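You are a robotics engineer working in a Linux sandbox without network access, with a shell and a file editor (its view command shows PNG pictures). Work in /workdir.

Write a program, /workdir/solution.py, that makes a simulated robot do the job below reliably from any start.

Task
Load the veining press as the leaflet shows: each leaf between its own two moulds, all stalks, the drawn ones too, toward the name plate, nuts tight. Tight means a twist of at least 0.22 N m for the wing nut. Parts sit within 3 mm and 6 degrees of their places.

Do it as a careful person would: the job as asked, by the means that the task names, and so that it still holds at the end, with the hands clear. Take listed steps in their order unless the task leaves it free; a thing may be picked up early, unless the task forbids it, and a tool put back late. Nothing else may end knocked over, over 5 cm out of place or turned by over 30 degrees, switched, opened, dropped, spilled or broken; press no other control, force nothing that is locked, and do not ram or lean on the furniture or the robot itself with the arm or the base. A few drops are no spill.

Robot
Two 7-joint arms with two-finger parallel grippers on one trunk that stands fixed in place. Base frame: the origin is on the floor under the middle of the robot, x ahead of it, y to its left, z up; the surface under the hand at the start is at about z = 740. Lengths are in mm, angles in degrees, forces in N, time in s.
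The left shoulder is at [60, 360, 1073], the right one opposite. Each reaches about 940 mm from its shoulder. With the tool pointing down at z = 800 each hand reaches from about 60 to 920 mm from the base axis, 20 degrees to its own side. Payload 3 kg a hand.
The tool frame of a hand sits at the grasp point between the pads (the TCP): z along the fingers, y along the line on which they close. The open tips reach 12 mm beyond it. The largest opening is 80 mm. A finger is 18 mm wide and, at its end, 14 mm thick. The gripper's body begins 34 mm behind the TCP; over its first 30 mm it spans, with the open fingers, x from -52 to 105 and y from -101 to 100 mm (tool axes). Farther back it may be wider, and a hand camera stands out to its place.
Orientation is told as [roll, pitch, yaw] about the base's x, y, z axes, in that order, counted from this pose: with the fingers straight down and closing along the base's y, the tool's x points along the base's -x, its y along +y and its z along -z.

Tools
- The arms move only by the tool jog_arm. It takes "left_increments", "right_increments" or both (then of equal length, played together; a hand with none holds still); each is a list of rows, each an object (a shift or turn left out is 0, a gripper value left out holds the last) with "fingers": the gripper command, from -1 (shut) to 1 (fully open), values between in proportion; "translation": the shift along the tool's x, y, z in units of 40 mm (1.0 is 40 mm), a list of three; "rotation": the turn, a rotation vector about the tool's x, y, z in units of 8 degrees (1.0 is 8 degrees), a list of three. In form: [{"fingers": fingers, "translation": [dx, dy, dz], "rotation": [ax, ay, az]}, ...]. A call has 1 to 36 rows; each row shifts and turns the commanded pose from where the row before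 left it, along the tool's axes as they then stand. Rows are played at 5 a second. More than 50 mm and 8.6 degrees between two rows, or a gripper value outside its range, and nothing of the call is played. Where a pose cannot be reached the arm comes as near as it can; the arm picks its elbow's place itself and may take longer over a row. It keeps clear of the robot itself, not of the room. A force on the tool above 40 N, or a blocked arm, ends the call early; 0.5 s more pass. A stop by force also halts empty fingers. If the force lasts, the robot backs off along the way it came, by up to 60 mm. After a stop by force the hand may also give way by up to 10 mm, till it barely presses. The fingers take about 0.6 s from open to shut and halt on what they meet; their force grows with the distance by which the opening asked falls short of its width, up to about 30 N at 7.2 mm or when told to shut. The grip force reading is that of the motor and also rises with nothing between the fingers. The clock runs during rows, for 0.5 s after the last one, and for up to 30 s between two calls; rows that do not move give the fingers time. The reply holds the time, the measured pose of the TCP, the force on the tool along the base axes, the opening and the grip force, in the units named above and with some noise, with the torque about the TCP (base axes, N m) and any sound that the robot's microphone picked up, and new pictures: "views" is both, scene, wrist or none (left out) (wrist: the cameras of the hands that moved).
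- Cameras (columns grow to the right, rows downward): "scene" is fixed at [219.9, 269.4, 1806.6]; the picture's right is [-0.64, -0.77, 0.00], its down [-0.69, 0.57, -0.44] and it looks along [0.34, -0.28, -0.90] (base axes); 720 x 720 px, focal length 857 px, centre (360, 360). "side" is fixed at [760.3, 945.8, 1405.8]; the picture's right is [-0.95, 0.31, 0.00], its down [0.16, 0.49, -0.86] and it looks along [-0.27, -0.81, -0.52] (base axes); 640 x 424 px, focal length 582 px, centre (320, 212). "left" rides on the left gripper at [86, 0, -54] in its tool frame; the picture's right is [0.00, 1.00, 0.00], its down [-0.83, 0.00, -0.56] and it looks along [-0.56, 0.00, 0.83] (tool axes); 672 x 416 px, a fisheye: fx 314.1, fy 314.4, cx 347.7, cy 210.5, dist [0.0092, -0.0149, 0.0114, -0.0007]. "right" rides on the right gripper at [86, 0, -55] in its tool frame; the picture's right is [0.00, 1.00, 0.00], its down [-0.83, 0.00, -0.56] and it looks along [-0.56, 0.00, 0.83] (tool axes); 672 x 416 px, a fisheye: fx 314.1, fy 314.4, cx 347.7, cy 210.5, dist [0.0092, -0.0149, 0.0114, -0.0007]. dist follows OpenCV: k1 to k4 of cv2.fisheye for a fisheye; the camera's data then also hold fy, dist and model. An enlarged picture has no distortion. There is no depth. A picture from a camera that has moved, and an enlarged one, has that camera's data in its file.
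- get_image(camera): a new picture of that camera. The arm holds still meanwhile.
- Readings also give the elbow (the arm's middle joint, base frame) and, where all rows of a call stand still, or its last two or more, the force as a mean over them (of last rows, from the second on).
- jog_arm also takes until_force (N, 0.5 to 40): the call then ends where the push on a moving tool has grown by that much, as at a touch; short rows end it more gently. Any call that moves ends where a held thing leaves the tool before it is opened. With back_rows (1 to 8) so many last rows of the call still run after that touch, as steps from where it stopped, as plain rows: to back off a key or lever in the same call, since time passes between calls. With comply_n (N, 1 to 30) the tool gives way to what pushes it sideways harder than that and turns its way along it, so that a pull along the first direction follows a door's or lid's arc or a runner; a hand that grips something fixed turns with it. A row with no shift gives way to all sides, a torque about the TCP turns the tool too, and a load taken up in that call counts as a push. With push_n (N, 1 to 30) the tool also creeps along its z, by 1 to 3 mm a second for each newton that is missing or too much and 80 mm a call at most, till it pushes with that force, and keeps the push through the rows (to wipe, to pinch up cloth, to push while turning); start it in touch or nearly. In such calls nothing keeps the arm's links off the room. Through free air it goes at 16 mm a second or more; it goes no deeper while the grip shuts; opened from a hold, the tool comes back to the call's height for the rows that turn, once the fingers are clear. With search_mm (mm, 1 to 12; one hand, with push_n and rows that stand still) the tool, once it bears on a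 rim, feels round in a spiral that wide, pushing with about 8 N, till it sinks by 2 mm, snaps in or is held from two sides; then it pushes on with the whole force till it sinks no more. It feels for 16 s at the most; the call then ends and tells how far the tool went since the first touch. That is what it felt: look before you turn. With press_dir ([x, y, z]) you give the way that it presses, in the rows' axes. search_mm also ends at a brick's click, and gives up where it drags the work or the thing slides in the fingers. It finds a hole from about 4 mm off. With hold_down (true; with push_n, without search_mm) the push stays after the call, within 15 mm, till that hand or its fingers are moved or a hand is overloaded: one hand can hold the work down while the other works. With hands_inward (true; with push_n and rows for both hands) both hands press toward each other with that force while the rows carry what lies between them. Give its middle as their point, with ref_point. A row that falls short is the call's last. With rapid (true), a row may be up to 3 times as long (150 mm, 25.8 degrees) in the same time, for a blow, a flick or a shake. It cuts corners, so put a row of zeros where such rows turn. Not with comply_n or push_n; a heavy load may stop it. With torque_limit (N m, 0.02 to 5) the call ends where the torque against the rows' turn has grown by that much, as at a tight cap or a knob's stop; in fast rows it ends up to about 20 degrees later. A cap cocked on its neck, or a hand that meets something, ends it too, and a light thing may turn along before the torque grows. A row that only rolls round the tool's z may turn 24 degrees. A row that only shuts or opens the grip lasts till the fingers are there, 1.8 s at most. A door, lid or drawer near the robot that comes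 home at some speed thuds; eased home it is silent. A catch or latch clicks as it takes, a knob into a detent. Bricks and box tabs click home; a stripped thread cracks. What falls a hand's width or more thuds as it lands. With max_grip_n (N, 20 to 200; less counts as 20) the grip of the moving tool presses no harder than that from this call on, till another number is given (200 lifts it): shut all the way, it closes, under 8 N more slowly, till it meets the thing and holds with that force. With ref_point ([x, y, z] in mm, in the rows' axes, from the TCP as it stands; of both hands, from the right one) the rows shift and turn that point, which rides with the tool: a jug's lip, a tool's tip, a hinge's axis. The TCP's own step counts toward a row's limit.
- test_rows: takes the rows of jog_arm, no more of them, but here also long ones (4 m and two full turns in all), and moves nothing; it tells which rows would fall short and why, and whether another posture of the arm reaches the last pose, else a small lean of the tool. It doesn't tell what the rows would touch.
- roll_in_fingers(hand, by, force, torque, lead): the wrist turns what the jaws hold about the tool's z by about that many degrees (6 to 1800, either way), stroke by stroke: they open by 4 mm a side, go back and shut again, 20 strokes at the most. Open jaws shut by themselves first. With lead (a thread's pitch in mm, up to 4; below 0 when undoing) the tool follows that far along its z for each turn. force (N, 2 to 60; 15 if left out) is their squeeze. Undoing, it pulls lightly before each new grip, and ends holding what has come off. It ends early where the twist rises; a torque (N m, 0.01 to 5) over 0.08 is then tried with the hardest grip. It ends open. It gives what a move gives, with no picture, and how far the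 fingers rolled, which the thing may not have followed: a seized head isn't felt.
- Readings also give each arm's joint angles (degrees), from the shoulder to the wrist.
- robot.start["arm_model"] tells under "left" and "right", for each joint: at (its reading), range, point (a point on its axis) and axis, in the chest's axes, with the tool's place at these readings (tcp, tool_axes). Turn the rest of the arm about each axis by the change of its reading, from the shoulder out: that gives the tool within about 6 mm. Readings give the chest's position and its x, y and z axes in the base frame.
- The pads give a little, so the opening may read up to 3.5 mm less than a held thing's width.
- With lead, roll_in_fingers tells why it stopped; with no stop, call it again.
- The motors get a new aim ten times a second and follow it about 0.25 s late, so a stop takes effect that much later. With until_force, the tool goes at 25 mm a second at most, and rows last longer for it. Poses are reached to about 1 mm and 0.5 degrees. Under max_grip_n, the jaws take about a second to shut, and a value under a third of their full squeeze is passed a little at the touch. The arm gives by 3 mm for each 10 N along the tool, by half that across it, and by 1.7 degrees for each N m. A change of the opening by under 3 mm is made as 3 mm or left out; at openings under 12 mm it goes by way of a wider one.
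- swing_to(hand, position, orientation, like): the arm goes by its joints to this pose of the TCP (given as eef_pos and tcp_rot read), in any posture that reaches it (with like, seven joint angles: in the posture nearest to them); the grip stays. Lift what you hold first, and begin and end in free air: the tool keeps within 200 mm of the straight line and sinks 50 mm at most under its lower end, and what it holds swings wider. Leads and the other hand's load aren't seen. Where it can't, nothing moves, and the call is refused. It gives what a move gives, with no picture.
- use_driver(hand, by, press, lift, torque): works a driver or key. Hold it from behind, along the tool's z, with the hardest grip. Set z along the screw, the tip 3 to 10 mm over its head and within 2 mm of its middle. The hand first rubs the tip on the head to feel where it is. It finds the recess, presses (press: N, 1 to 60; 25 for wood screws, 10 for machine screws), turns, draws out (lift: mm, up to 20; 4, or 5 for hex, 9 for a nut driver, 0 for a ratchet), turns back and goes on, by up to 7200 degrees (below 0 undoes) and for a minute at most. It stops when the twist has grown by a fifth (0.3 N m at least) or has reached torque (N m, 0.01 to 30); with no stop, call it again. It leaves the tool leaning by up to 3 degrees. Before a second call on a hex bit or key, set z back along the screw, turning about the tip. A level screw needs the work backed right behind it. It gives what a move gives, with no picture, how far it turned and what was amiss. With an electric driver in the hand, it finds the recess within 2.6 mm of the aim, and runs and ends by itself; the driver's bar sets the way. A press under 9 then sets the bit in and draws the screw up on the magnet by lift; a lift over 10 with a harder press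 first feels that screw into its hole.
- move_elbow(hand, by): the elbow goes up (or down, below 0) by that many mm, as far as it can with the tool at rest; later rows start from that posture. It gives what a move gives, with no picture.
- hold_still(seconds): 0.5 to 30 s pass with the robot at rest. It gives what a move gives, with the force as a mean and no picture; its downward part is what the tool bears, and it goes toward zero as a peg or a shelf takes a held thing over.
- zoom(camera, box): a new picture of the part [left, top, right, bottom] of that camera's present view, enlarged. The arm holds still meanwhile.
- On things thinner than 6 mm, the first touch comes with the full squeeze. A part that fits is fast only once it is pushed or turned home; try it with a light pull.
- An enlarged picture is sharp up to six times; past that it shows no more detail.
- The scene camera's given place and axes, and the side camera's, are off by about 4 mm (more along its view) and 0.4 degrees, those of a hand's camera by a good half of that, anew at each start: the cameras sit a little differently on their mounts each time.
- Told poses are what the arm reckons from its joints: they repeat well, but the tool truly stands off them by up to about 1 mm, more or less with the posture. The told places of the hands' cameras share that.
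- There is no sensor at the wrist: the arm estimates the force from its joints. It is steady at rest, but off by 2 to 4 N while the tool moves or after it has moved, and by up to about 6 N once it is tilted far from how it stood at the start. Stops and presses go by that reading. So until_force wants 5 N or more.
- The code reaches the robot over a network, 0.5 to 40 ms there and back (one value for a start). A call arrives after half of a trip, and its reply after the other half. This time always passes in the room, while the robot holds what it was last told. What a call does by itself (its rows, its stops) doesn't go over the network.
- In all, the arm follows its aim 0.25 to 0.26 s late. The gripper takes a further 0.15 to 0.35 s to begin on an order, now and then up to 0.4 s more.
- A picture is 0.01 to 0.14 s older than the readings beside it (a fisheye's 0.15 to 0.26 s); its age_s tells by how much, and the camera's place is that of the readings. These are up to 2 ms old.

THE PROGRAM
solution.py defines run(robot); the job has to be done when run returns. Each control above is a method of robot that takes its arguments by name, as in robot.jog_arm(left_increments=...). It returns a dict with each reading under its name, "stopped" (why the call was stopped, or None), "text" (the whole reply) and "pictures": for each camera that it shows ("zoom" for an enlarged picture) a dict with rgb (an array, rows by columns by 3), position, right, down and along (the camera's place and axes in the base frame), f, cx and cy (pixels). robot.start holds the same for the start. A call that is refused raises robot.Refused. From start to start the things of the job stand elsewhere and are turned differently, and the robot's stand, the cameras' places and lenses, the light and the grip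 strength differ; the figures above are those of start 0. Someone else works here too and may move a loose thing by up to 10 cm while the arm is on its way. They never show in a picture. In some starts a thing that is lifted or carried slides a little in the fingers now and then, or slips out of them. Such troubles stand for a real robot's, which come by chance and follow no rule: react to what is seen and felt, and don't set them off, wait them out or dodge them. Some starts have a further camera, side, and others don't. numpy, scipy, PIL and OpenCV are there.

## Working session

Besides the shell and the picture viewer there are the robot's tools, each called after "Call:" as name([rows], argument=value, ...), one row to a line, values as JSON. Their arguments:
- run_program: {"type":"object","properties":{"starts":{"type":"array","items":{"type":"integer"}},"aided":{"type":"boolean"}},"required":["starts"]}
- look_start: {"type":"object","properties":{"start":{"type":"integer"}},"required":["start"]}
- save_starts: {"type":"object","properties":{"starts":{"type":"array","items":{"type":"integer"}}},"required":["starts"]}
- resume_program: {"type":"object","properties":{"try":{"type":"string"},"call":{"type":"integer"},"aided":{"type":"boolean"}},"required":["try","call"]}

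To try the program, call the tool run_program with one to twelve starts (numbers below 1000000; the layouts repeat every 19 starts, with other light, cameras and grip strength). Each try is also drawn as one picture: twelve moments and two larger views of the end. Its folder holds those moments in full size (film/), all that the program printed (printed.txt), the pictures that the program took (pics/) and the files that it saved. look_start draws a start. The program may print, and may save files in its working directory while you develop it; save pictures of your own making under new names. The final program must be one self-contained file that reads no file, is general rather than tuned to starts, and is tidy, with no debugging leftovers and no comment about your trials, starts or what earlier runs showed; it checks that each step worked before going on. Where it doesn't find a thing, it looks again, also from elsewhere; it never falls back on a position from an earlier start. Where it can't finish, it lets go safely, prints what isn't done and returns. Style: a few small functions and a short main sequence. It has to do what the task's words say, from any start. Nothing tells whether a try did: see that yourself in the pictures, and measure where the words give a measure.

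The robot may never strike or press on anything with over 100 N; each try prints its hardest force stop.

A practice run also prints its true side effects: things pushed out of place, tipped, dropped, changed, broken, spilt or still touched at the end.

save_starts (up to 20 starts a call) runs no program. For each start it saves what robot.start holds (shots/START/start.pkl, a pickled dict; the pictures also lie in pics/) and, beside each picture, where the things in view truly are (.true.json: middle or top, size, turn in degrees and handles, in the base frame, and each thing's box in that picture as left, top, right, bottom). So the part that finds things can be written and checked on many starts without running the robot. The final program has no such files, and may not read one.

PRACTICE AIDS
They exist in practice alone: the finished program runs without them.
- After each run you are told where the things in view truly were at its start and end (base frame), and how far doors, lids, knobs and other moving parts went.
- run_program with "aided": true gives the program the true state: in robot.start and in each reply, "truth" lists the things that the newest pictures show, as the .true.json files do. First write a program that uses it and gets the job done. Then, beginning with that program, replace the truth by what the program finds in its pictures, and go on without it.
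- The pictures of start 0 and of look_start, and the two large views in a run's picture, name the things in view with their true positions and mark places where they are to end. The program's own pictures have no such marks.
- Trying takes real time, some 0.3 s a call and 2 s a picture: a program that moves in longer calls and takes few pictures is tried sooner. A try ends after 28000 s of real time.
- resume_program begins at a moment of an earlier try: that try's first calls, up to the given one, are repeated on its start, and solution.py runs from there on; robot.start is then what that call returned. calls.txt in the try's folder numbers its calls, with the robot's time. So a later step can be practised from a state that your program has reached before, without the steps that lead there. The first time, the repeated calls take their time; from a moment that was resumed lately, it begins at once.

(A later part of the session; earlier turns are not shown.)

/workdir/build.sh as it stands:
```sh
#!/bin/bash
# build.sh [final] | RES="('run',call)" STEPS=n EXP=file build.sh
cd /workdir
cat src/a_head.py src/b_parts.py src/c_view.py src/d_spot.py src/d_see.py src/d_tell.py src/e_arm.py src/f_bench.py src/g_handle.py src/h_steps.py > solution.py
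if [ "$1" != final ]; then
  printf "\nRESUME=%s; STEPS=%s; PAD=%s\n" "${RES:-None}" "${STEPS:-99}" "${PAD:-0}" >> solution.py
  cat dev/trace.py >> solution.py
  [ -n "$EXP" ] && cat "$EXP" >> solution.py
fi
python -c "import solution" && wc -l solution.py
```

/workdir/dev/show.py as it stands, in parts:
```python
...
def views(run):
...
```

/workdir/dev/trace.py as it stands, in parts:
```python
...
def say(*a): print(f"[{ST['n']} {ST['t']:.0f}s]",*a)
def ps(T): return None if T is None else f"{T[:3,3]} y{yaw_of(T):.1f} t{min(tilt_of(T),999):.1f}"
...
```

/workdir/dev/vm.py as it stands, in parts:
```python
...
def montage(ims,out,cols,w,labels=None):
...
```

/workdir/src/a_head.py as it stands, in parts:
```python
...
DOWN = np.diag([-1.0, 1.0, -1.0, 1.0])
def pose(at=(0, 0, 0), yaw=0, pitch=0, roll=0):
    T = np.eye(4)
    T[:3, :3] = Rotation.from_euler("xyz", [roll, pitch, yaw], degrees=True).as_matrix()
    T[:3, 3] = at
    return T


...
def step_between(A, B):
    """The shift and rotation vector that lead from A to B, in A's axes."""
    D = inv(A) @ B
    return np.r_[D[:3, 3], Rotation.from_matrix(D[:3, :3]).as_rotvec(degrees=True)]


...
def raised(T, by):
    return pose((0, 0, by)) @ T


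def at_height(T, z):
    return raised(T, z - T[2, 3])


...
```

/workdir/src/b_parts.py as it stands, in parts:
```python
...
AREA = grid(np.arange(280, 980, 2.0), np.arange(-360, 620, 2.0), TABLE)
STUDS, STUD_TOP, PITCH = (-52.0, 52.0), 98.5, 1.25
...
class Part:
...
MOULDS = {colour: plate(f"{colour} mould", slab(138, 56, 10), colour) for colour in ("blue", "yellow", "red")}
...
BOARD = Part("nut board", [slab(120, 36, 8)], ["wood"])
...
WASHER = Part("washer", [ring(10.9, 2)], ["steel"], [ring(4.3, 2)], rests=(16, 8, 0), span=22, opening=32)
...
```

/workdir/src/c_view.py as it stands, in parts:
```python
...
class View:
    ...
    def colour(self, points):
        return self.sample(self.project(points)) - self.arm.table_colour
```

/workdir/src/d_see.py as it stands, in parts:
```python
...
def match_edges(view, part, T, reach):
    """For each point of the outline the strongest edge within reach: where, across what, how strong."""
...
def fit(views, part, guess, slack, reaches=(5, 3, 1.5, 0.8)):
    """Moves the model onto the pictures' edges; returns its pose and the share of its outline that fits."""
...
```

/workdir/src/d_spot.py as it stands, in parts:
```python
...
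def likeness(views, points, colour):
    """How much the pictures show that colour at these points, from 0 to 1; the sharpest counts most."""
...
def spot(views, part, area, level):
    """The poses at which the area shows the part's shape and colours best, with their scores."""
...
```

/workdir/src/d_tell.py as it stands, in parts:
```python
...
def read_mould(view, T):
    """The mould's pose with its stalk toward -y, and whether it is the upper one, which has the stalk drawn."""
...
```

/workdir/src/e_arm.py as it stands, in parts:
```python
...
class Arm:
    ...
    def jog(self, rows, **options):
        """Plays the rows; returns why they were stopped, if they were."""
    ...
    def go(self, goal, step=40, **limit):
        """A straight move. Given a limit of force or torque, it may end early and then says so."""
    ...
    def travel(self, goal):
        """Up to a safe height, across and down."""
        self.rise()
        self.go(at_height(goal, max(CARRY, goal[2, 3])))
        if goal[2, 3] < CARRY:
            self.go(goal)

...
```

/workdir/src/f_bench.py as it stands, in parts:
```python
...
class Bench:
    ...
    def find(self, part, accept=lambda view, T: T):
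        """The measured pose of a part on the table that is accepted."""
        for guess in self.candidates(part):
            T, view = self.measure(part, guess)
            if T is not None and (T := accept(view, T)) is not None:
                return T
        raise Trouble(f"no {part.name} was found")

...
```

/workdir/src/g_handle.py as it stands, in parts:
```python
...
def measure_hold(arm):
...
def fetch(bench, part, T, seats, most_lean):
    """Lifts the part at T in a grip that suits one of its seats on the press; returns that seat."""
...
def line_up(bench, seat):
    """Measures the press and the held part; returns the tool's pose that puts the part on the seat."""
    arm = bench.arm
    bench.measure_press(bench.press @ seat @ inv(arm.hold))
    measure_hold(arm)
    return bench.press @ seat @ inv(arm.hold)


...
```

```bash
cd /workdir; for s in 6 2 3; do echo "--- $s"; grep -v "fit washer\|fit .* mould\|fit .* leaf\|read_mould\|candidates .* \(mould\|leaf\)\|plan\|take" runs/023_start$s/printed.txt | awk '!/fit press/ || !(c++%2)' | cut -c1-140 | head -62; done
```

```text
--- 6
[1 2s] ===== 0 get_ready
[45 52s] calibrate right 7 [0.29, -3.49, 2.16, 0.14, 0.13, -0.03] [545.3 109.8 740. ] y-250.7 t0.0
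[79 95s] calibrate left 8 [-0.03, -2.4, -6.53, -0.09, -0.18, -0.03] [545.4 110.  740. ] y-250.8 t0.0
[79 95s] name_plate_seen 0.38
[79 95s] name_plate_seen 0.02
[82 101s] get_ready press [545.4 110.  740. ] y-250.8 t0.0 foot [802.  80. 740.]
[82 101s] ===== 1 stack_plate blue mould
[103 131s]   fit press v22 q0.95 [545.4 110.1 740. ] y-250.9 t0.0 d [ 0.1 -0.   0.  -0.   0.  -0.1]
[120 156s] ===== 2 lay_leaf rose leaf
[142 191s]   fit press v28 q0.94 [545.9 110.2 739.6] y-250.7 t0.0 d [-0.1 -0.5 -0.4 -0.   0.   0.1]
[154 206s] ===== 3 stack_plate blue mould True
[189 243s]   fit press v34 q0.95 [545.6 110.1 740.2] y-250.8 t0.0 d [-0.1  0.4  0.2 -0.   0.  -0.1]
[205 267s] ===== 4 stack_plate yellow mould
[232 307s]   fit press v41 q0.95 [545.6 110.  740.3] y-250.9 t0.0 d [-0.   0.   0.3 -0.   0.  -0.1]
[248 330s] ===== 5 lay_leaf round leaf
[269 364s]   fit press v47 q0.92 [546.1 110.  740.2] y-250.7 t0.0 d [-0.2 -0.5  0.2 -0.  -0.   0.2]
[281 379s] ===== 6 stack_plate yellow mould True
[303 410s]   fit press v53 q0.93 [545.4 109.9 740.6] y-250.8 t0.0 d [ 0.1  0.7  0.6 -0.   0.  -0. ]
[311 420s] lower touch 5.3 at [540.7 124.7 838.4] aim [540.4 124.  833.1]
[313 423s] lower touch 3.9 at [540.7 124.3 837. ] aim [541.1 124.  833.1]
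[315 426s] lower touch 3.7 at [540.9 124.4 836.8] aim [540.8 124.6 833.1]
[325 442s] ===== 7 stack_plate red mould
[351 479s]   fit press v60 q0.96 [545.6 110.  740.3] y-250.9 t0.0 d [-0.  -0.2  0.3 -0.   0.  -0.1]
[367 500s] ===== 8 lay_leaf willow leaf
[388 535s]   fit press v66 q0.92 [545.9 110.  740.1] y-250.7 t0.0 d [-0.1 -0.3  0.1 -0.   0.   0.2]
[400 549s] ===== 9 stack_plate red mould True
[422 582s]   fit press v72 q0.97 [545.6 109.8 740.4] y-250.7 t0.0 d [-0.1  0.4  0.4 -0.   0.   0. ]
[430 592s] lower touch 7.1 at [551.   95.6 840.5] aim [550.8  95.8 833.4]
[432 594s] lower touch 6.9 at [550.6  96.5 840.3] aim [551.5  95.8 833.4]
[434 597s] lower touch 6.8 at [550.7  96.2 840.2] aim [551.2  96.4 833.4]
[436 599s] lower touch 6.8 at [550.8  95.7 840.2] aim [550.5  96.4 833.4]
[438 602s] lower touch 6.8 at [550.7  96.5 840.2] aim [550.1  95.8 833.4]
[448 616s] ===== 10 stack_plate press bar
[448 616s] candidates press bar [[510, -24]]
[452 620s]   fit press bar v76 q0.92 [509.9 -24.3 740. ] y-184.6 t0.1 d [ 0.3  0.5 -0.  -0.   0.1  0.4]
[470 644s]   fit press v78 q0.96 [545.3 110.1 741. ] y-250.8 t0.0 d [ 0.3  0.1  1.  -0.   0.  -0.1]
[472 646s]   fit press bar v80 q0.98 [629.7 113.3 876.4] y-250.9 t0.2 d [ 0.5 -0.3  0.2  0.2 -0.  -0.1]
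[485 664s] ===== 11 survey
[500 682s] ===== 12 put_washer -52.0
[500 682s] candidates washer [[768, -84], [762, 354], [968, -166]]
[504 688s] candidates nut board [[750, 318], [758, -118], [716, 36], [706, 144]]
[506 690s]   fit nut board v87 q0.24 [ 761.2 -120.6  739.9] y83.8 t0.0 d [-2.4 -3.4 -0.1  0.  -0.  -1.2]
Setback: the washer is not in the fingers
[537 728s] candidates washer [[762, 354]]
[541 734s] candidates nut board [[752, 320], [758, -120], [706, 140], [716, 32]]
[543 736s]   fit nut board v95 q0.29 [751.7 318.1 740. ] y-268.9 t0.0 d [-1.9  0.3  0.  -0.  -0.   1.1]
[560 757s]   fit press v97 q0.87 [545.8 109.6 741.2] y-250.6 t0.0 d [-0.6 -0.3  1.2 -0.   0.   0.2]
[567 765s] lower touch 4.1 at [563.   61.3 849.7] aim [562.8  61.9 845.6]
[569 767s] lower touch 4.0 at [563.9  61.7 849.6] aim [563.5  61.9 845.6]
[571 770s] lower touch 4.0 at [563.9  62.4 849.6] aim [563.1  62.5 845.6]
[573 772s] lower touch 3.3 at [562.3  62.5 848.9] aim [562.4  62.5 845.6]
[575 775s] lower touch 3.3 at [562.4  62.1 848.9] aim [562.1  61.9 845.6]
[577 777s] lower touch 3.8 at [563.   60.7 849.4] aim [562.4  61.3 845.6]
[579 780s] lower touch 3.8 at [563.6  60.8 849.4] aim [563.1  61.3 845.6]
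[581 782s] lower touch 3.7 at [564.5  61.8 849.3] aim [564.3  61.9 845.6]
[583 785s] lower touch 4.0 at [564.2  62.4 849.6] aim [563.9  63.  845.6]
[585 787s] lower touch 2.9 at [562.4  63.  848.5] aim [562.8  63.4 845.6]
Setback: the washer is not on its stud
[615 823s] candidates washer [[768, -86]]
[619 829s] candidates nut board [[754, 320], [706, 138], [758, -120], [716, 30]]
[621 830s]   fit nut board v107 q0.33 [ 763.  -120.8  739.9] y86.0 t0.0 d [-0.3 -5.  -0.1  0.  -0.   1. ]
Setback: the washer is not in the fingers
--- 2
[1 2s] ===== 0 get_ready
[49 58s] calibrate right 7 [-2.13, 1.93, 0.23, -0.16, 0.02, -0.06] [499.3 161.4 740. ] y-186.0 t0.0
[82 100s] calibrate left 8 [2.55, -0.67, -0.4, -0.18, -0.03, -0.11] [499.7 161.2 740. ] y-185.9 t0.0
[82 100s] name_plate_seen 0.04
[82 100s] name_plate_seen 0.40
[85 104s] get_ready press [499.7 161.2 740. ] y-5.9 t0.0 foot [912. 142. 740.]
[85 104s] ===== 1 stack_plate blue mould
[106 132s]   fit press v23 q0.96 [499.5 161.4 740.6] y-5.8 t0.0 d [-0.2  0.1  0.6 -0.   0.   0. ]
[123 156s] ===== 2 lay_leaf rose leaf
[145 189s]   fit press v29 q0.97 [500.  160.4 740.4] y-5.8 t0.0 d [ 0.6 -0.9  0.4 -0.  -0.   0. ]
[157 204s] ===== 3 stack_plate blue mould True
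[179 235s]   fit press v35 q0.98 [499.7 161.1 739.8] y-5.9 t0.0 d [-0.3  0.7 -0.2 -0.  -0.  -0.1]
[195 261s] ===== 4 stack_plate yellow mould
[221 296s]   fit press v42 q0.95 [499.4 161.2 740.8] y-5.9 t0.0 d [-0.4 -0.   0.8 -0.  -0.   0.1]
[237 317s] ===== 5 lay_leaf round leaf
[258 349s]   fit press v48 q0.90 [499.7 160.1 740.6] y-5.9 t0.0 d [ 0.4 -1.1  0.6 -0.   0.  -0. ]
[270 365s] ===== 6 stack_plate yellow mould True
[291 391s]   fit press v54 q0.93 [499.3 161.1 740.4] y-5.9 t0.0 d [-0.4  1.   0.4 -0.   0.   0. ]
[300 404s] lower touch 0.2 at [484.4 162.6 802.7] aim [484.6 162.5 802.5]
[307 412s] ===== 7 stack_plate red mould
[328 439s]   fit press v60 q0.96 [499.5 160.8 740.5] y-5.9 t0.0 d [ 0.1 -0.3  0.5 -0.   0.  -0. ]
[344 459s] ===== 8 lay_leaf willow leaf
[365 491s]   fit press v66 q0.92 [499.9 160.4 740.5] y-5.9 t0.0 d [ 0.5 -0.4  0.5 -0.  -0.  -0. ]
[377 507s] ===== 9 stack_plate red mould True
[400 542s]   fit press v72 q0.94 [499.4 161.1 740.6] y-6.1 t0.0 d [-0.6  0.7  0.6 -0.  -0.  -0.1]
[416 562s] ===== 10 stack_plate press bar
[416 562s] candidates press bar [[684, 128], [296, 550], [296, -292], [296, 420]]
[420 566s]   fit press bar v76 q1.00 [683.6 128.7 740.4] y-269.6 t0.2 d [ 0.5  0.6  0.4 -0.2  0.   0.4]
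[437 589s]   fit press v78 q0.97 [499.4 161.  740.6] y-6.1 t0.0 d [ 0.  -0.1  0.6 -0.   0.  -0. ]
[439 590s]   fit press bar v80 q0.97 [516.5  78.8 877. ] y-186.1 t0.6 d [ 0.8 -0.5  0.9  0.4 -0.6 -0. ]
[445 599s] lower touch 5.4 at [485.1 162.  837.4] aim [485.4 162.2 832. ]
[454 610s] ===== 11 survey
[469 629s] ===== 12 put_washer -52.0
[469 629s] candidates washer [[288, -302], [288, 576], [288, -274], [288, 466]]
[471 633s]   short right [-16.2  27.5 -17.8   0.1   0.2   1.5] [ 288. -302.  891.] y14.3 t0.0
[483 648s]   short right [-10.1 -10.6 -20.8   0.1   0.3   2.8] [ 288. -274.  885.] y20.7 t0.0
[484 649s]   short right [-10.  -10.2 -29.8   0.1   0.3   2.9] [ 288. -274.  875.] y20.7 t0.0
[489 655s]   short left [-16.6  -4.5 -30.5   0.1   0.1   4.6] [288. 466. 885.] y24.9 t0.0
[490 656s]   short left [-16.6  -4.2 -41.2   0.1   0.1   4.7] [288. 466. 875.] y24.9 t0.0
Setback: no washer was found
[513 681s] candidates washer [[288, -350], [288, 608], [288, -140], [288, -190]]
[515 686s]   short right [-22.7  57.4  -6.1   0.2  -0.1  -5.9] [ 288. -350.  891.] y2.5 t0.0
Setback: no washer was found
[556 734s] candidates washer [[288, 608], [288, -350], [288, 554], [288, -76]]
[563 745s]   short right [-21.6   3.2 -36.5   0.4   0.1   0.5] [ 288. -350.  885.] y2.5 t0.0
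[564 746s]   short right [-22.1   2.6 -44.4   0.2   0.2   0.6] [ 288. -350.  875.] y2.5 t0.0
Setback: no washer was found
[601 791s] candidates washer [[290, -320], [290, 582], [288, -286], [288, 450]]
[604 797s]   short right [-18.3  -5.  -31.7   0.1   0.    1.5] [ 290. -320.  885.] y9.9 t0.0
[605 798s]   short right [-18.3  -5.  -39.4   0.1   0.1   1.6] [ 290. -320.  875.] y9.9 t0.0
[617 812s]   short right [-11.2  -9.8 -22.   -0.    0.4   2.8] [ 288. -286.  891.] y18.0 t0.0
[622 818s]   short left [-21.6  -0.6 -36.5  -0.1  -0.    4.5] [288. 450. 885.] y21.5 t0.0
[623 819s]   short left [-21.5  -1.2 -45.9  -0.1  -0.    4.6] [288. 450. 875.] y21.5 t0.0
Setback: no washer was found
[646 845s] candidates washer [[288, 608], [288, -350], [288, -144], [288, -192]]
[654 858s]   short right [-20.5   3.3 -32.3  -0.1   0.3   0.5] [ 288. -350.  891.] y2.5 t0.0
[658 861s]   short right [ 107.3 -139.7  -34.    -0.2    0.4   36. ] [ 288. -144.  885.] y43.5 t0.0
[659 862s]   short right [ 107.3 -140.1  -43.9   -0.3    0.3   36.1] [ 288. -144.  875.] y43.5 t0.0
[663 865s]   short right [  60.8 -113.6  -33.9   -0.3    0.3   29. ] [ 288. -192.  885.] y36.4 t0.0
[664 866s]   short right [  60.8 -113.6  -43.9   -0.3    0.3   29. ] [ 288. -192.  875.] y36.4 t0.0
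Setback: no washer was found
[687 892s] candidates washer [[288, -350], [288, 608], [288, -300], [288, -92]]
--- 3
[1 2s] ===== 0 get_ready
[45 51s] calibrate right 7 [0.26, -2.22, -3.02, -0.15, -0.27, 0.28] [511.2 146.6 740. ] y-243.5 t0.0
[78 90s] calibrate left 8 [0.65, -2.84, 1.03, 0.23, -0.22, -0.03] [510.6 146.2 740. ] y-243.2 t0.0
[78 90s] name_plate_seen 0.35
[78 90s] name_plate_seen 0.02
[81 94s] get_ready press [510.6 146.2 740. ] y-243.2 t0.0 foot [854. 116. 740.]
[81 94s] ===== 1 stack_plate blue mould
[104 124s]   fit press v22 q0.95 [510.8 146.2 740.4] y-243.2 t0.0 d [-0.1 -0.2  0.4 -0.  -0.  -0. ]
[121 149s] ===== 2 lay_leaf rose leaf
[143 184s]   fit press v28 q0.97 [511.1 146.6 740.1] y-243.2 t0.0 d [ 0.2 -0.5  0.1  0.   0.   0.1]
[155 199s] ===== 3 stack_plate blue mould True
[190 237s]   fit press v34 q0.91 [511.  146.3 740.7] y-243.0 t0.0 d [-0.2  0.2  0.7 -0.  -0.   0.2]
[206 265s] ===== 4 stack_plate yellow mould
[233 305s]   fit press v41 q0.86 [511.8 146.2 740.9] y-243.4 t0.0 d [-0.4 -0.6  0.9 -0.   0.  -0.4]
[241 315s] lower touch 6.7 at [504.8 160.4 840.2] aim [504.6 160.2 833.5]
[243 317s] lower touch 5.4 at [505.2 159.6 838.9] aim [505.3 160.2 833.5]
[245 319s] lower touch 5.3 at [504.9 160.5 838.8] aim [504.9 160.8 833.5]
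[247 322s] lower touch 5.0 at [504.8 160.3 838.5] aim [504.2 160.8 833.5]
[257 337s] ===== 5 lay_leaf round leaf
[278 370s]   fit press v47 q0.95 [511.6 146.7 741. ] y-243.2 t0.0 d [ 0.5 -0.1  1.  -0.  -0.   0.2]
[290 385s] ===== 6 stack_plate yellow mould True
[323 424s]   fit press v53 q0.84 [511.7 146.5 740.4] y-243.2 t0.0 d [-0.2  0.   0.4 -0.   0.   0. ]
[339 446s] ===== 7 stack_plate red mould
[360 475s]   fit press v59 q0.89 [511.8 146.6 740.8] y-243.3 t0.0 d [ 0.  -0.1  0.8 -0.   0.  -0.1]
[376 496s] ===== 8 lay_leaf willow leaf
[397 530s]   fit press v65 q0.92 [511.6 146.6 740.8] y-243.1 t0.0 d [ 0.1  0.2  0.8 -0.   0.   0.2]
[409 544s] ===== 9 stack_plate red mould True
[451 592s]   fit press v71 q0.90 [511.2 146.5 740.6] y-243.0 t0.0 d [ 0.1  0.4  0.6 -0.  -0.   0.1]
[467 617s] ===== 10 stack_plate press bar
[467 617s] candidates press bar [[812, 174]]
[471 621s]   fit press bar v75 q1.00 [811.2 174.4 740.6] y86.5 t0.4 d [ 0.2  0.   0.6 -0.4  0.   1.5]
[486 640s] candidates cork block [[682, 118], [810, -108], [810, 364]]
[491 649s]   fit cork block v80 q1.00 [682.6 117.8 740.1] y-261.3 t0.2 d [ 0.1 -1.1  0.1  0.   0.2 -1.3]
[499 661s] pull press bar by 34
[509 673s]   fit press bar v82 q0.95 [777.6 175.2 739.7] y86.4 t0.4 d [-0.6  0.1 -0.7  0.1  0.3 -0.1]
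[520 686s]   fit press v83 q0.94 [511.6 146.6 740.8] y-243.0 t0.0 d [-0.  -0.4  0.8 -0.  -0.   0. ]
[528 696s] lower touch 3.5 at [505.1 159.6 835.6] aim [504.7 159.8 832.1]
[530 698s] lower touch 3.4 at [504.9 160.  835.5] aim [505.4 159.8 832.1]
[532 701s] lower touch 3.4 at [505.  160.3 835.5] aim [505.  160.4 832.1]
[541 712s]   fit press bar v86 q0.91 [510.5 147.  819.1] y-243.1 t0.5 d [ 0.8  0.7  0.3 -0.5 -0.2 -0. ]
[541 712s] ===== 11 survey
[556 729s] ===== 12 put_washer -52.0
[556 729s] candidates washer [[820, 368]]
[561 737s] candidates nut board [[808, 330], [816, -70], [666, 168], [682, 60]]
[563 739s]   fit nut board v92 q0.27 [810.2 330.2 740.1] y-269.3 t0.0 d [ 0.2 -2.2  0.1 -0.   0.   0.7]
[580 760s]   fit press v94 q0.89 [511.6 146.6 740.9] y-243.1 t0.0 d [-0.1  0.   0.9 -0.   0.  -0. ]
[587 768s] lower touch 6.3 at [535.1  99.1 850.3] aim [535.   99.4 844. ]
[589 770s] lower touch 6.2 at [535.1  99.9 850.2] aim [535.7  99.4 844. ]
[591 772s] lower touch 6.8 at [535.9  98.9 850.8] aim [535.4 100.  844. ]
Setback: the washer is not on its stud
[621 809s] candidates washer [[818, -34]]
[626 815s] candidates nut board [[808, 332], [816, -70], [684, 170], [700, 62]]
[628 817s]   fit nut board v104 q0.93 [816.9 -70.5 740. ] y89.6 t0.0 d [-0.6 -0.8 -0.   0.  -0.  -5.4]
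[648 846s]   fit press v106 q0.83 [511.4 146.5 740.8] y-243.1 t0.0 d [ 0.   0.2  0.8  0.   0.  -0. ]
[655 854s] lower touch 3.9 at [531.4 104.8 850.4] aim [531.6 104.2 846.5]
[657 856s] lower touch 4.3 at [532.3 103.9 850.8] aim [532.3 104.2 846.5]
[659 858s] lower touch 3.8 at [532.1 105.2 850.3] aim [532.  104.8 846.5]
Setback: the washer is not on its stud
[689 894s] candidates washer []
Setback: no washer was found
[710 918s] candidates washer []
Setback: no washer was found
```

```bash
cd /workdir && sed -n '/===== 12/,$p' runs/023_start6/printed.txt | cut -c1-150 | head -48; cd dev; python show.py 023_start6 "[86,87,88,95,96,99,100,122,123]" 3 500
```

```text
[500 682s] ===== 12 put_washer -52.0
[500 682s] candidates washer [[768, -84], [762, 354], [968, -166]]
[504 688s]   fit washer v86 q1.00 [766.  -84.4 756.3] y-0.0 t0.3 d [-0.1 -0.5  0.3  0.1 -0.3 -0. ]
[504 688s]   fit washer v86 q0.33 [770.8 -82.5 748.3] y5.1 t0.3 d [-0.2  0.4  0.3  0.1 -0.3  0.1]
[504 688s]   fit washer v86 q0.19 [775.5 -80.8 740.3] y5.1 t0.3 d [-0.5  0.2  0.3  0.1 -0.2  0.1]
[504 688s] candidates nut board [[750, 318], [758, -118], [716, 36], [706, 144]]
[506 690s]   fit nut board v87 q0.24 [ 761.2 -120.6  739.9] y83.8 t0.0 d [-2.4 -3.4 -0.1  0.  -0.  -1.2]
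[507 690s] plan 13 grips: right grip [766.  -84.4 769. ] y13.8 t0.0 w8 goal [562.4  61.  836.2] y79.2 t0.0 w-53 lean 0
[512 696s]   fit washer v88 q1.00 [765.5 -84.7 757. ] y-0.0 t0.6 d [-0.5 -0.3  0.7  0.  -0.3 -0. ]
Setback: the washer is not in the fingers
[537 728s]   fit washer v93 q0.23 [562.  61. 831.] y-250.8 t0.2 d [ 0.2  0.4 -0.1 -0.1  0.1  0. ]
[537 728s] candidates washer [[762, 354]]
[541 734s]   fit washer v94 q1.00 [760.  354.3 756.3] y0.0 t0.2 d [-0.1  0.2  0.3  0.  -0.2  0. ]
[541 734s]   fit washer v94 q0.33 [763.7 354.4 748.3] y5.0 t0.2 d [-0.4  0.3  0.3 -0.  -0.2  0. ]
[541 734s]   fit washer v94 q0.26 [767.3 354.4 740.2] y5.1 t0.2 d [-0.8  0.4  0.2 -0.  -0.2  0.1]
[541 734s] candidates nut board [[752, 320], [758, -120], [706, 140], [716, 32]]
[543 736s]   fit nut board v95 q0.29 [751.7 318.1 740. ] y-268.9 t0.0 d [-1.9  0.3  0.  -0.  -0.   1.1]
[544 736s] plan 137 grips: left grip [758.4 353.7 766.7] y21.1 t10.0 w22 goal [562.4  61.  836.2] y-100.8 t0.0 w-49 lean 10
[549 742s]   fit washer v96 q1.00 [759.3 354.  757.1] y0.0 t0.7 d [-0.7 -0.3  0.8  0.2 -0.4  0. ]
[554 749s] take washer w 19.5
[560 757s]   fit press v97 q0.87 [545.8 109.6 741.2] y-250.6 t0.0 d [-0.6 -0.3  1.2 -0.   0.   0.2]
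[560 757s]   fit press v97 q0.86 [546.  109.6 741. ] y-250.7 t0.0 d [-0.7 -0.5  1.  -0.   0.   0.1]
[562 758s]   fit washer v99 q1.00 [464.5 106.8 879.4] y-100.9 t0.6 d [-0.2 -0.3 -0.2  0.2  0.4  0. ]
[567 765s] lower touch 4.1 at [563.   61.3 849.7] aim [562.8  61.9 845.6]
[569 767s] lower touch 4.0 at [563.9  61.7 849.6] aim [563.5  61.9 845.6]
[571 770s] lower touch 4.0 at [563.9  62.4 849.6] aim [563.1  62.5 845.6]
[573 772s] lower touch 3.3 at [562.3  62.5 848.9] aim [562.4  62.5 845.6]
[575 775s] lower touch 3.3 at [562.4  62.1 848.9] aim [562.1  61.9 845.6]
[577 777s] lower touch 3.8 at [563.   60.7 849.4] aim [562.4  61.3 845.6]
[579 780s] lower touch 3.8 at [563.6  60.8 849.4] aim [563.1  61.3 845.6]
[581 782s] lower touch 3.7 at [564.5  61.8 849.3] aim [564.3  61.9 845.6]
[583 785s] lower touch 4.0 at [564.2  62.4 849.6] aim [563.9  63.  845.6]
[585 787s] lower touch 2.9 at [562.4  63.  848.5] aim [562.8  63.4 845.6]
[594 798s]   fit washer v100 q0.48 [562.   60.5 831.5] y-250.6 t0.3 d [ 0.3  1.   0.3 -0.1  0.3  0. ]
Setback: the washer is not on its stud
[615 823s]   fit washer v105 q0.49 [562.   60.1 831.5] y-250.6 t0.2 d [-0.1  1.1  0.3 -0.2 -0.1  0. ]
[615 823s] candidates washer [[768, -86]]
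[619 829s]   fit washer v106 q1.00 [765.8 -84.6 756.3] y-0.0 t0.3 d [-0.3  0.3  0.3  0.1 -0.3 -0. ]
[619 829s]   fit washer v106 q0.33 [770.6 -82.6 748.3] y5.0 t0.3 d [-0.4  0.3  0.3  0.1 -0.3  0. ]
[619 829s]   fit washer v106 q0.19 [775.4 -80.8 740.3] y5.1 t0.3 d [-0.7  0.2  0.3  0.1 -0.2  0.1]
[619 829s] candidates nut board [[754, 320], [706, 138], [758, -120], [716, 30]]
[621 830s]   fit nut board v107 q0.33 [ 763.  -120.8  739.9] y86.0 t0.0 d [-0.3 -5.  -0.1  0.  -0.   1. ]
[622 830s] plan 17 grips: right grip [765.8 -84.6 769. ] y16.0 t0.0 w5 goal [563.   60.6 836.4] y79.4 t0.0 w-55 lean 0
[627 836s]   fit washer v108 q1.00 [765.5 -84.8 757. ] y-0.0 t0.6 d [-0.2 -0.2  0.7  0.  -0.3  0. ]
Setback: the washer is not in the fingers
[652 870s]   fit washer v113 q0.48 [562.1  60.5 831.5] y-250.6 t0.3 d [ 0.3  0.9  0.3 -0.1  0.2  0. ]
[652 870s] candidates washer [[768, -84], [970, -164]]
[657 879s]   fit washer v114 q1.00 [766.2 -84.  756.4] y-0.0 t0.3 d [ 0.1 -0.1  0.4  0.1 -0.3 -0. ]
```

View /tmp/a.png

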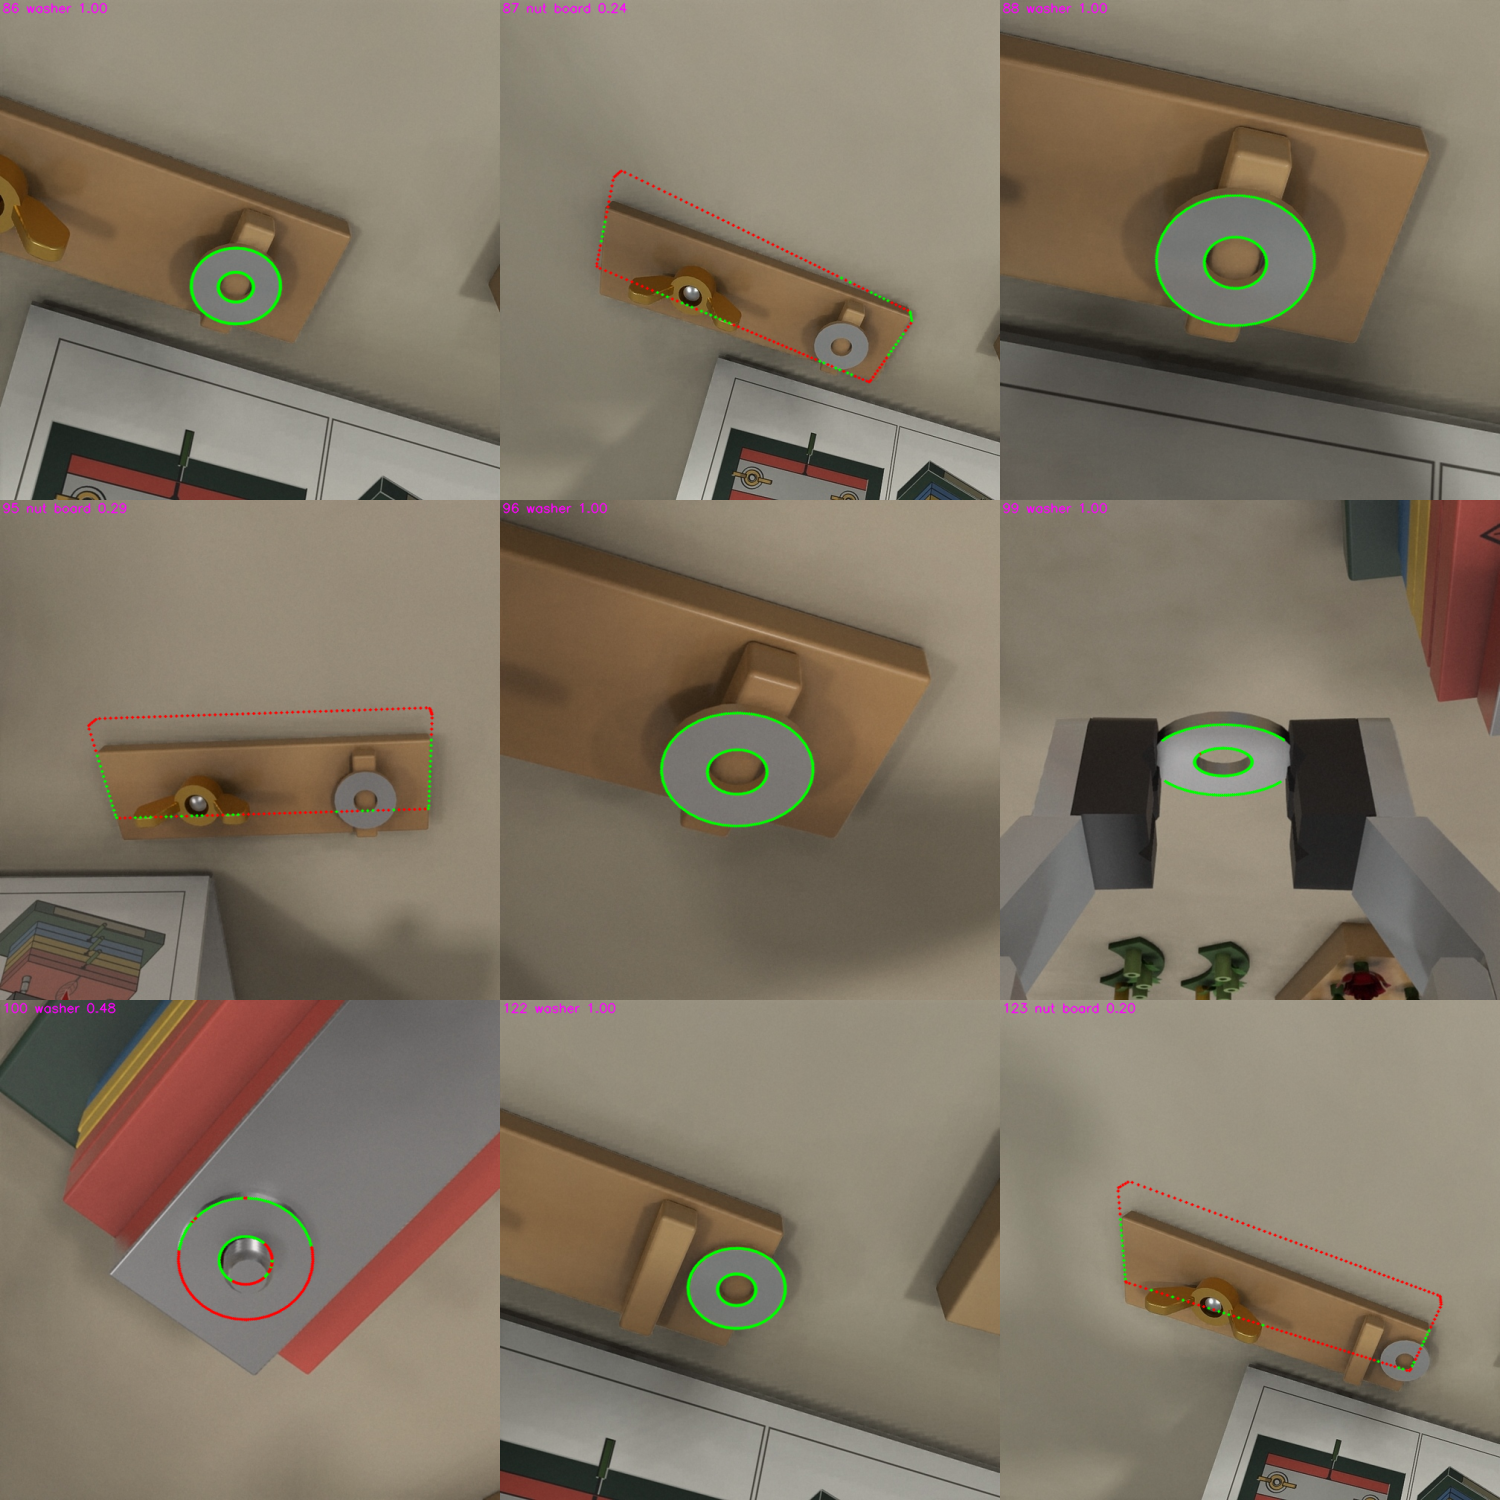

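```bash
cd /workdir && cat > dev/exp1.py <<'E'

def experiment(bench):
    part=MOULDS['red']; seat=pose((0,0,bench.stack))
    seat=fetch(bench,part,bench.find(part,lambda v,T:read_mould(v,T)[0]),[seat],16)
    place=line_up(bench,seat); arm=bench.arm
    entry = bench.press[2, 3] + STUD_TOP - (place @ arm.hold)[2, 3]
    say('place',ps(place@DOWN),entry)
    for mode,off in [('s',(0,0,0)),('s',(2,0,0)),('s',(0,-2.5,0)),('s',(-1.5,1.5,1)),('c',(0,0,0)),('c',(1.2,0,0)),('c',(0,-1.2,0)),('c',(0,0,1))]:
        aim=pose((*off[:2],0))@place@pose(yaw=off[2])
        arm.travel(raised(aim,entry+14)); arm.go(raised(aim,entry+4),5); arm.go(raised(aim,entry+3),5)
        t=ST['t']; p0=arm.pose
        opts=dict(push_n=8,search_mm=4) if mode=='s' else dict(push_n=10,comply_n=4)
        arm.jog([{}]*(3 if mode=='s' else 20),**opts)
        say(mode,off,'dt %.1f'%(ST['t']-t),'start',step_between(place,p0),'end',step_between(place,arm.pose),'F',ST['last'][arm.side+'_force'],arm.width)
        print('   ',[l[:400] for l in ST['last']['text'].split('\n') if ':' not in l[:22]][:4], ST['last']['stopped'])
        arm.aim=arm.pose
        arm.go(raised(arm.aim,8),5); say('  after rise',step_between(place,arm.pose))
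        arm.go(at_height(arm.aim,place[2,3]+entry+14),10)
        measure_hold(arm); place=bench.press@seat@inv(arm.hold)
E
RES="('023_start6',400)" EXP=dev/exp1.py ./build.sh
```

```text
1242 solution.py
```

Call:
resume_program(try="023_start6", call=400, aided=true)

```text
start 6: the program ran to its end; ended at 699 s after 103 calls; force stops 0; side effects: press upper2 is still touched; picture: runs/024_start6/film.png
truly, at the start (base frame, mm): veining press base middle [545.0, 110.0, 789.0], turned 109.0 degrees; blue lower mould middle [509.0, 326.0, 745.0], turned -83.0 degrees; wired rose leaf middle [708.0, 13.0, 755.0], turned -85.0 degrees; blue upper mould middle [680.0, -119.0, 745.0], turned -102.0 degrees; yellow lower mould middle [683.0, 305.0, 745.0], turned -93.0 degrees; wired round leaf middle [695.0, 160.0, 755.0], turned -85.0 degrees; yellow upper mould middle [407.0, -149.0, 745.0], turned -114.0 degrees; red lower mould middle [389.0, 208.0, 745.0], turned -103.0 degrees; wired willow leaf middle [702.0, 86.0, 755.0], turned -85.0 degrees; red upper mould middle [563.0, -165.0, 745.0], turned -65.0 degrees; press bar middle [509.0, -24.0, 746.0], turned 175.0 degrees; washer middle [760.0, 355.0, 757.0], turned -88.0 degrees; washer middle [766.0, -84.0, 757.0], turned -90.0 degrees; wing nut middle [761.0, 294.0, 759.0], turned -88.0 degrees; wing nut middle [766.0, -145.0, 759.0], turned -90.0 degrees; red rose pick middle [677.0, -427.0, 769.0], turned -90.0 degrees
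truly, at the end (base frame, mm): veining press base middle [545.0, 110.0, 789.0], turned 109.0 degrees; blue lower mould middle [546.0, 110.0, 763.0], turned 109.0 degrees; wired rose leaf middle [565.0, 117.0, 766.0], turned 109.0 degrees; blue upper mould middle [545.0, 109.0, 773.0], turned 109.0 degrees; yellow lower mould middle [545.0, 110.0, 783.0], turned 109.0 degrees; wired round leaf middle [565.0, 117.0, 786.0], turned 109.0 degrees; yellow upper mould middle [545.0, 111.0, 793.0], turned 109.0 degrees; red lower mould middle [546.0, 110.0, 803.0], turned 109.0 degrees; wired willow leaf middle [563.0, 116.0, 806.0], turned 108.0 degrees; red upper mould middle [545.0, 110.0, 858.0], turned 109.0 degrees; press bar middle [509.0, -24.0, 746.0], turned 175.0 degrees; washer middle [760.0, 355.0, 757.0], turned -88.0 degrees; washer middle [766.0, -84.0, 757.0], turned -90.0 degrees; wing nut middle [761.0, 294.0, 759.0], turned -88.0 degrees; wing nut middle [766.0, -145.0, 759.0], turned -90.0 degrees; cork block middle [719.0, 88.0, 747.0], turned -85.0 degrees
 from two sides; the commanded pose is now the measured one
[459 637s] s (-1.5, 1.5, 1) dt 4.0 start [ -2.1   0.9 -33.5   0.1  -0.2   1.1] end [ -0.6   1.4 -17.9   0.3  -0.1   0.5] F [-1.8, 0.5, 0.8] 55.4
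    ["right joints allow a turn about the tool's z of: [220.0, -170.0]", 'the right tool went since the first touch: [-0.4, -1.5, -12.6]', 'stopped in row 3 (right hand): it sank and bears again, or is held from two sides; the commanded pose is now the measured one'] stopped in row 3 (right hand): it sank and bears again, or is held from two sides; the commanded pose is now the measured one
[460 638s]   after rise [ -0.2   1.8 -25.8   0.2  -0.1   0.5]
[463 641s]   fit red mould v12 q1.00 [544.9 110.1 852.3] y-251.1 t0.2 d [-0.2 -0.2 -0.   0.   0.2  0. ]
[469 651s] c (0, 0, 0) dt 4.5 start [  0.   -0.2 -33.8   0.1   0.1  -0. ] end [  0.1   0.5 -11.7  -1.8   0.1   0.5] F [-0.8, 1.5, -1.4] 55.4
    ["right joints allow a turn about the tool's z of: [220.0, -170.0]"] None
[470 653s]   after rise [  0.    0.3 -20.   -1.7   0.1   0.5]
[473 655s]   fit red mould v13 q1.00 [545.4 110.4 853.2] y-251.2 t1.7 d [ 0.2 -0.1 -0.1 -0.   0.2 -0. ]
[479 666s] c (1.2, 0, 0) dt 4.5 start [  0.4  -0.9 -33.3  -0.    0.2   0.2] end [ -0.6  -0.2 -17.9   0.1   0.2   0.1] F [-2.9, -1.7, 8.2] 55.4
    ["right joints allow a turn about the tool's z of: [220.0, -170.0]"] None
[480 667s]   short right [ 1.  -0.1  5.7 -0.1 -0.   0. ] [550.6  96.2 847.8] y-250.7 t0.1
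[480 667s]   after rise [  0.3  -0.2 -20.2  -0.    0.2   0.1]
[483 670s]   fit red mould v14 q1.00 [546.3 109.7 853.5] y-250.8 t0.0 d [ 0.3  0.1 -0.2 -0.1 -0.2  0.1]
[489 680s] c (0, -1.2, 0) dt 4.5 start [  0.9   0.2 -33.6  -0.1  -0.2  -0.1] end [  0.6  -0.1 -17.8   0.   -0.2  -0.1] F [-3.4, -0.6, 8.8] 55.4
    ["right joints allow a turn about the tool's z of: [220.0, -170.0]"] None
[490 682s]   short right [ 0.2  0.3  5.7 -0.1 -0.  -0. ] [551.1  94.9 847.8] y-250.6 t0.3
[490 682s]   after rise [  0.8   0.2 -20.1  -0.1  -0.2  -0.1]
[493 684s]   fit red mould v15 q1.00 [545.9 108.7 853. ] y-250.6 t0.0 d [-0.4 -0.1  0.4 -0.   0.2 -0. ]
[499 695s] c (0, 0, 1) dt 4.5 start [ -0.2   0.  -33.7  -0.   -0.    1. ] end [ 0.3  0.4 -7.2 -0.6 -0.1  0.5] F [-1.6, -0.1, -0.6] 55.4
    ["right joints allow a turn about the tool's z of: [210.0, -170.0]"] None
[500 696s]   after rise [  0.1   0.7 -15.3  -0.6  -0.1   0.5]
[503 699s]   fit red mould v16 q1.00 [544.9 109.8 853.6] y-250.8 t4.8 d [ 0.7  0.   1.2 -0.1 -4.6  0.3]
END real 187 s
```

```bash
cd /workdir && sed -n '/ place /,$p' runs/024_start6/printed.txt | cut -c1-260 | grep -v "^    \[" | head -16; grep "since the first" runs/024_start6/printed.txt | cut -c60-230
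```

```text
[424 584s] place [550.6  95.5 822.6] y-250.5 t0.4 30.50000057608952
[429 594s] jog stopped in row 3 (right hand): it sank and bears again, or is held from two sides; the commanded pose is now the measured one
[429 594s] s (0, 0, 0) dt 4.5 start [ -0.3  -0.4 -33.7  -0.3   0.1   0.3] end [ 0.4  0.2  0.5  0.1  0.3 -0.2] F [-1.3, 0.8, 1.0] 55.4
[430 595s]   after rise [ 0.3  0.1 -7.2  0.1  0.4 -0.2]
[433 598s]   fit red mould v9 q1.00 [545.6 109.2 853.1] y-250.4 t0.1 d [-0.2  0.4  0.1  0.1 -0.4  0.1]
[439 609s] jog stopped in row 3 (right hand): it sank and bears again, or is held from two sides; the commanded pose is now the measured one
[439 609s] s (2, 0, 0) dt 5.5 start [  0.8  -1.5 -33.5  -0.    0.    0.2] end [-0.7  0.5  0.4  0.1  0.  -0.1] F [-2.3, -0.6, 2.0] 55.4
[440 610s]   after rise [-0.5  0.9 -7.7  0.1  0.1 -0.1]
[443 613s]   fit red mould v10 q1.00 [544.9 110.1 852.9] y-250.6 t0.1 d [ 0.1 -0.4  0.1  0.  -0.1 -0. ]
[449 623s] jog stopped in row 3 (right hand): it sank and bears again, or is held from two sides; the commanded pose is now the measured one
[449 623s] s (0, -2.5, 0) dt 4.2 start [  2.7   0.9 -33.4   0.    0.1  -0.1] end [  0.1   1.1 -16.5   0.2   1.6   0.6] F [-0.2, 0.1, 1.2] 55.4
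[450 624s]   after rise [  0.3   1.1 -24.9   0.2   1.6   0.6]
[453 627s]   fit red mould v11 q1.00 [544.6 108.7 852.7] y-251.3 t1.6 d [-0.1  0.5  0.4 -0.2 -0.  -0.1]
[459 637s] jog stopped in row 3 (right hand): it sank and bears again, or is held from two sides; the commanded pose is now the measured one
[459 637s] s (-1.5, 1.5, 1) dt 4.0 start [ -2.1   0.9 -33.5   0.1  -0.2   1.1] end [ -0.6   1.4 -17.9   0.3  -0.1   0.5] F [-1.8, 0.5, 0.8] 55.4
[460 638s]   after rise [ -0.2   1.8 -25.8   0.2  -0.1   0.5]
.0, -170.0]", 'the right tool went since the first touch: [-0.2, -0.9, -17.0]', 'stopped in row 3 (right hand): it sank and bears again, or is held from two sides; the com
.0, -170.0]", 'the right tool went since the first touch: [-2.7, 0.1, -30.6]', 'stopped in row 3 (right hand): it sank and bears again, or is held from two sides; the comm
.0, -170.0]", 'the right tool went since the first touch: [-1.3, 2.2, -13.6]', 'stopped in row 3 (right hand): it sank and bears again, or is held from two sides; the comm
.0, -170.0]", 'the right tool went since the first touch: [-0.4, -1.5, -12.6]', 'stopped in row 3 (right hand): it sank and bears again, or is held from two sides; the com
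```

```bash
cd /workdir/dev && cat > q.py <<'E'
from show import *
RING=Part('washer',WASHER.solids,['steel'])
for run in ('023_start6','023_start3','023_start2'):
    V=views(run)
    for i,r in enumerate(V.recs):
        for n,T,q,g,b in r['fits']:
            if n=='washer' and 825<g[2,3]<835:
                v=V[i]; T2,q2=fit([v],RING,g,(1,1,.3,.3,.3,3),(1.5,.8))
                m=match_edges(v,RING,T2,.8); c=np.sort(m[3])
                print(run,i,'q %.2f ring %.2f'%(q,q2),step_between(g,T2)[:3],'contrast q50 q75 q90',np.round(np.percentile(c,[50,75,90]),3))
            if n=='nut board':
                v=V[i]; F=[fit([v],BOARD,g@pose((0,y,0)),(6,6,.3,.1,.1,6)) for y in (-12,-6,0,6,12)]
                print('   board',i,[round(f[1],2) for f in F], max(F,key=lambda f:f[1])[0][:2,3])
E
python q.py
cat > q2.py <<'E'
from show import *
ims=[]
for run,i0 in (('023_start2',82),('023_start6',82),('023_start3',87)):
    V=views(run); 
    idx=[i for i,r in enumerate(V.recs) if r['pose'][2,3]>1050]; print(idx)
    idx=[i for i in idx if i>=i0][:4]
    S=[V[i] for i in idx]
    for k in (0,2):
        for v in S[k:k+2]: v.arm.table_colour=v.arm.table_colour+0
        add=np.nanmedian([v.colour(AREA[::4,20:240:4]) for v in S[k:k+2]],(0,1,2))
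        for v in S[k:k+2]: v.arm.table_colour=v.arm.table_colour+add
    ims+=[(np.dstack([likeness(S,AREA+(0,0,z),c) for c,z in (('steel',18),('table',0),('wood',8))])*255).astype(np.uint8)]
    print([(round(float(s),2),T[:2,3].astype(int).tolist()) for s,T in spot(S,WASHER,AREA[:,20:],756)])
montage(ims,'/tmp/a.png',3,500,['2','6','3'])
E
python q2.py
```

```text
   board 87 [np.float64(0.48), np.float64(0.98), np.float64(0.28), np.float64(0.14), np.float64(0.21)] [ 766.17 -120.55]
023_start6 93 q 0.23 ring 0.00 [-0.  0.  0.] contrast q50 q75 q90 [0.01 0.01 0.01]
   board 95 [np.float64(0.97), np.float64(0.98), np.float64(0.27), np.float64(0.23), np.float64(0.23)] [761.15 318.33]
023_start6 100 q 0.48 ring 0.41 [ 0.32  0.96 -0.02] contrast q50 q75 q90 [0.01 0.08 0.15]
023_start6 105 q 0.49 ring 0.42 [-0.12  1.07 -0.02] contrast q50 q75 q90 [0.01 0.07 0.11]
   board 107 [np.float64(0.52), np.float64(0.99), np.float64(0.39), np.float64(0.17), np.float64(0.21)] [ 766.04 -120.72]
023_start6 113 q 0.48 ring 0.41 [ 0.29  0.89 -0.01] contrast q50 q75 q90 [0.02 0.08 0.15]
   board 115 [np.float64(0.49), np.float64(0.98), np.float64(0.28), np.float64(0.18), np.float64(0.2)] [ 766.43 -120.45]
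023_start6 121 q 0.46 ring 0.40 [ 0.23  1.11 -0.02] contrast q50 q75 q90 [0.02 0.09 0.16]
   board 123 [np.float64(0.93), np.float64(0.93), np.float64(0.2), np.float64(0.17), np.float64(0.22)] [ 766.48 -120.67]
023_start6 129 q 0.47 ring 0.41 [ 0.37  0.97 -0.02] contrast q50 q75 q90 [0.02 0.09 0.16]
   board 131 [np.float64(0.28), np.float64(0.92), np.float64(0.41), np.float64(0.15), np.float64(0.15)] [ 766.45 -120.8 ]
   board 92 [np.float64(0.6), np.float64(0.99), np.float64(0.27), np.float64(0.26), np.float64(0.2)] [816.49 330.21]
023_start3 97 q 0.56 ring 0.50 [ 0.7   0.59 -0.01] contrast q50 q75 q90 [0.03 0.11 0.22]
023_start3 102 q 0.47 ring 0.36 [ 0.3   0.67 -0.02] contrast q50 q75 q90 [0.02 0.08 0.14]
   board 104 [np.float64(0.29), np.float64(0.48), np.float64(0.92), np.float64(0.95), np.float64(0.16)] [816.81 -70.58]
023_start3 109 q 0.58 ring 0.47 [-0.46  0.23  0.06] contrast q50 q75 q90 [0.03 0.11 0.19]
023_start3 114 q 0.43 ring 0.38 [0.07 0.01 0.02] contrast q50 q75 q90 [0.02 0.09 0.15]
023_start3 119 q 0.57 ring 0.47 [-0.32  0.26  0.05] contrast q50 q75 q90 [0.03 0.11 0.2 ]
023_start3 124 q 0.46 ring 0.41 [ 0.24 -0.11  0.03] contrast q50 q75 q90 [0.02 0.08 0.15]
023_start3 129 q 0.58 ring 0.49 [-0.31  0.43  0.05] contrast q50 q75 q90 [0.03 0.12 0.2 ]
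023_start2 94 q 0.22 ring 0.00 [-0. -0.  0.] contrast q50 q75 q90 [0.01 0.01 0.02]
023_start2 103 q 0.22 ring 0.05 [ 1.87 -0.38  0.08] contrast q50 q75 q90 [0.01 0.01 0.02]
023_start2 112 q 0.22 ring 0.01 [ 0.49 -0.75  0.03] contrast q50 q75 q90 [0.01 0.01 0.02]
023_start2 121 q 0.23 ring 0.00 [-0. -0.  0.] contrast q50 q75 q90 [0.01 0.01 0.02]
023_start2 130 q 0.22 ring 0.04 [ 1.34 -0.77  0.06] contrast q50 q75 q90 [0.01 0.01 0.03]
[0, 1, 2, 3, 82, 83, 84, 85, 90, 91, 92, 93, 99, 100, 101, 102, 108, 109, 110, 111, 117, 118, 119, 120, 126, 127, 128, 129, 135, 136, 137, 138]
[(0.39, [970, 188]), (0.34, [968, 102]), (0.32, [968, -68]), (0.29, [904, 342]), (0.28, [968, 354]), (0.27, [930, -62]), (0.27, [970, 278]), (0.27, [968, 26])]
[0, 1, 2, 3, 82, 83, 84, 85, 89, 90, 91, 92, 101, 102, 103, 104, 109, 110, 111, 112, 117, 118, 119, 120, 125, 126, 127, 128, 133, 134, 135, 136]
[(0.37, [970, 52]), (0.36, [970, 156]), (0.33, [970, -64]), (0.33, [768, -84]), (0.32, [802, 280]), (0.3, [762, 354]), (0.3, [970, -166]), (0.3, [970, 262])]
[0, 1, 2, 3, 76, 77, 78, 79, 87, 88, 89, 90, 98, 99, 100, 101, 110, 111, 112, 113, 115, 116, 117, 118, 120, 121, 122, 123, 125, 126, 127, 128, 130, 131, 132, 133]
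[(0.4, [968, -90]), (0.36, [968, 316]), (0.32, [908, -92]), (0.3, [968, 44]), (0.3, [848, 312]), (0.29, [970, -34]), (0.29, [968, 82]), (0.29, [968, 6])]
```

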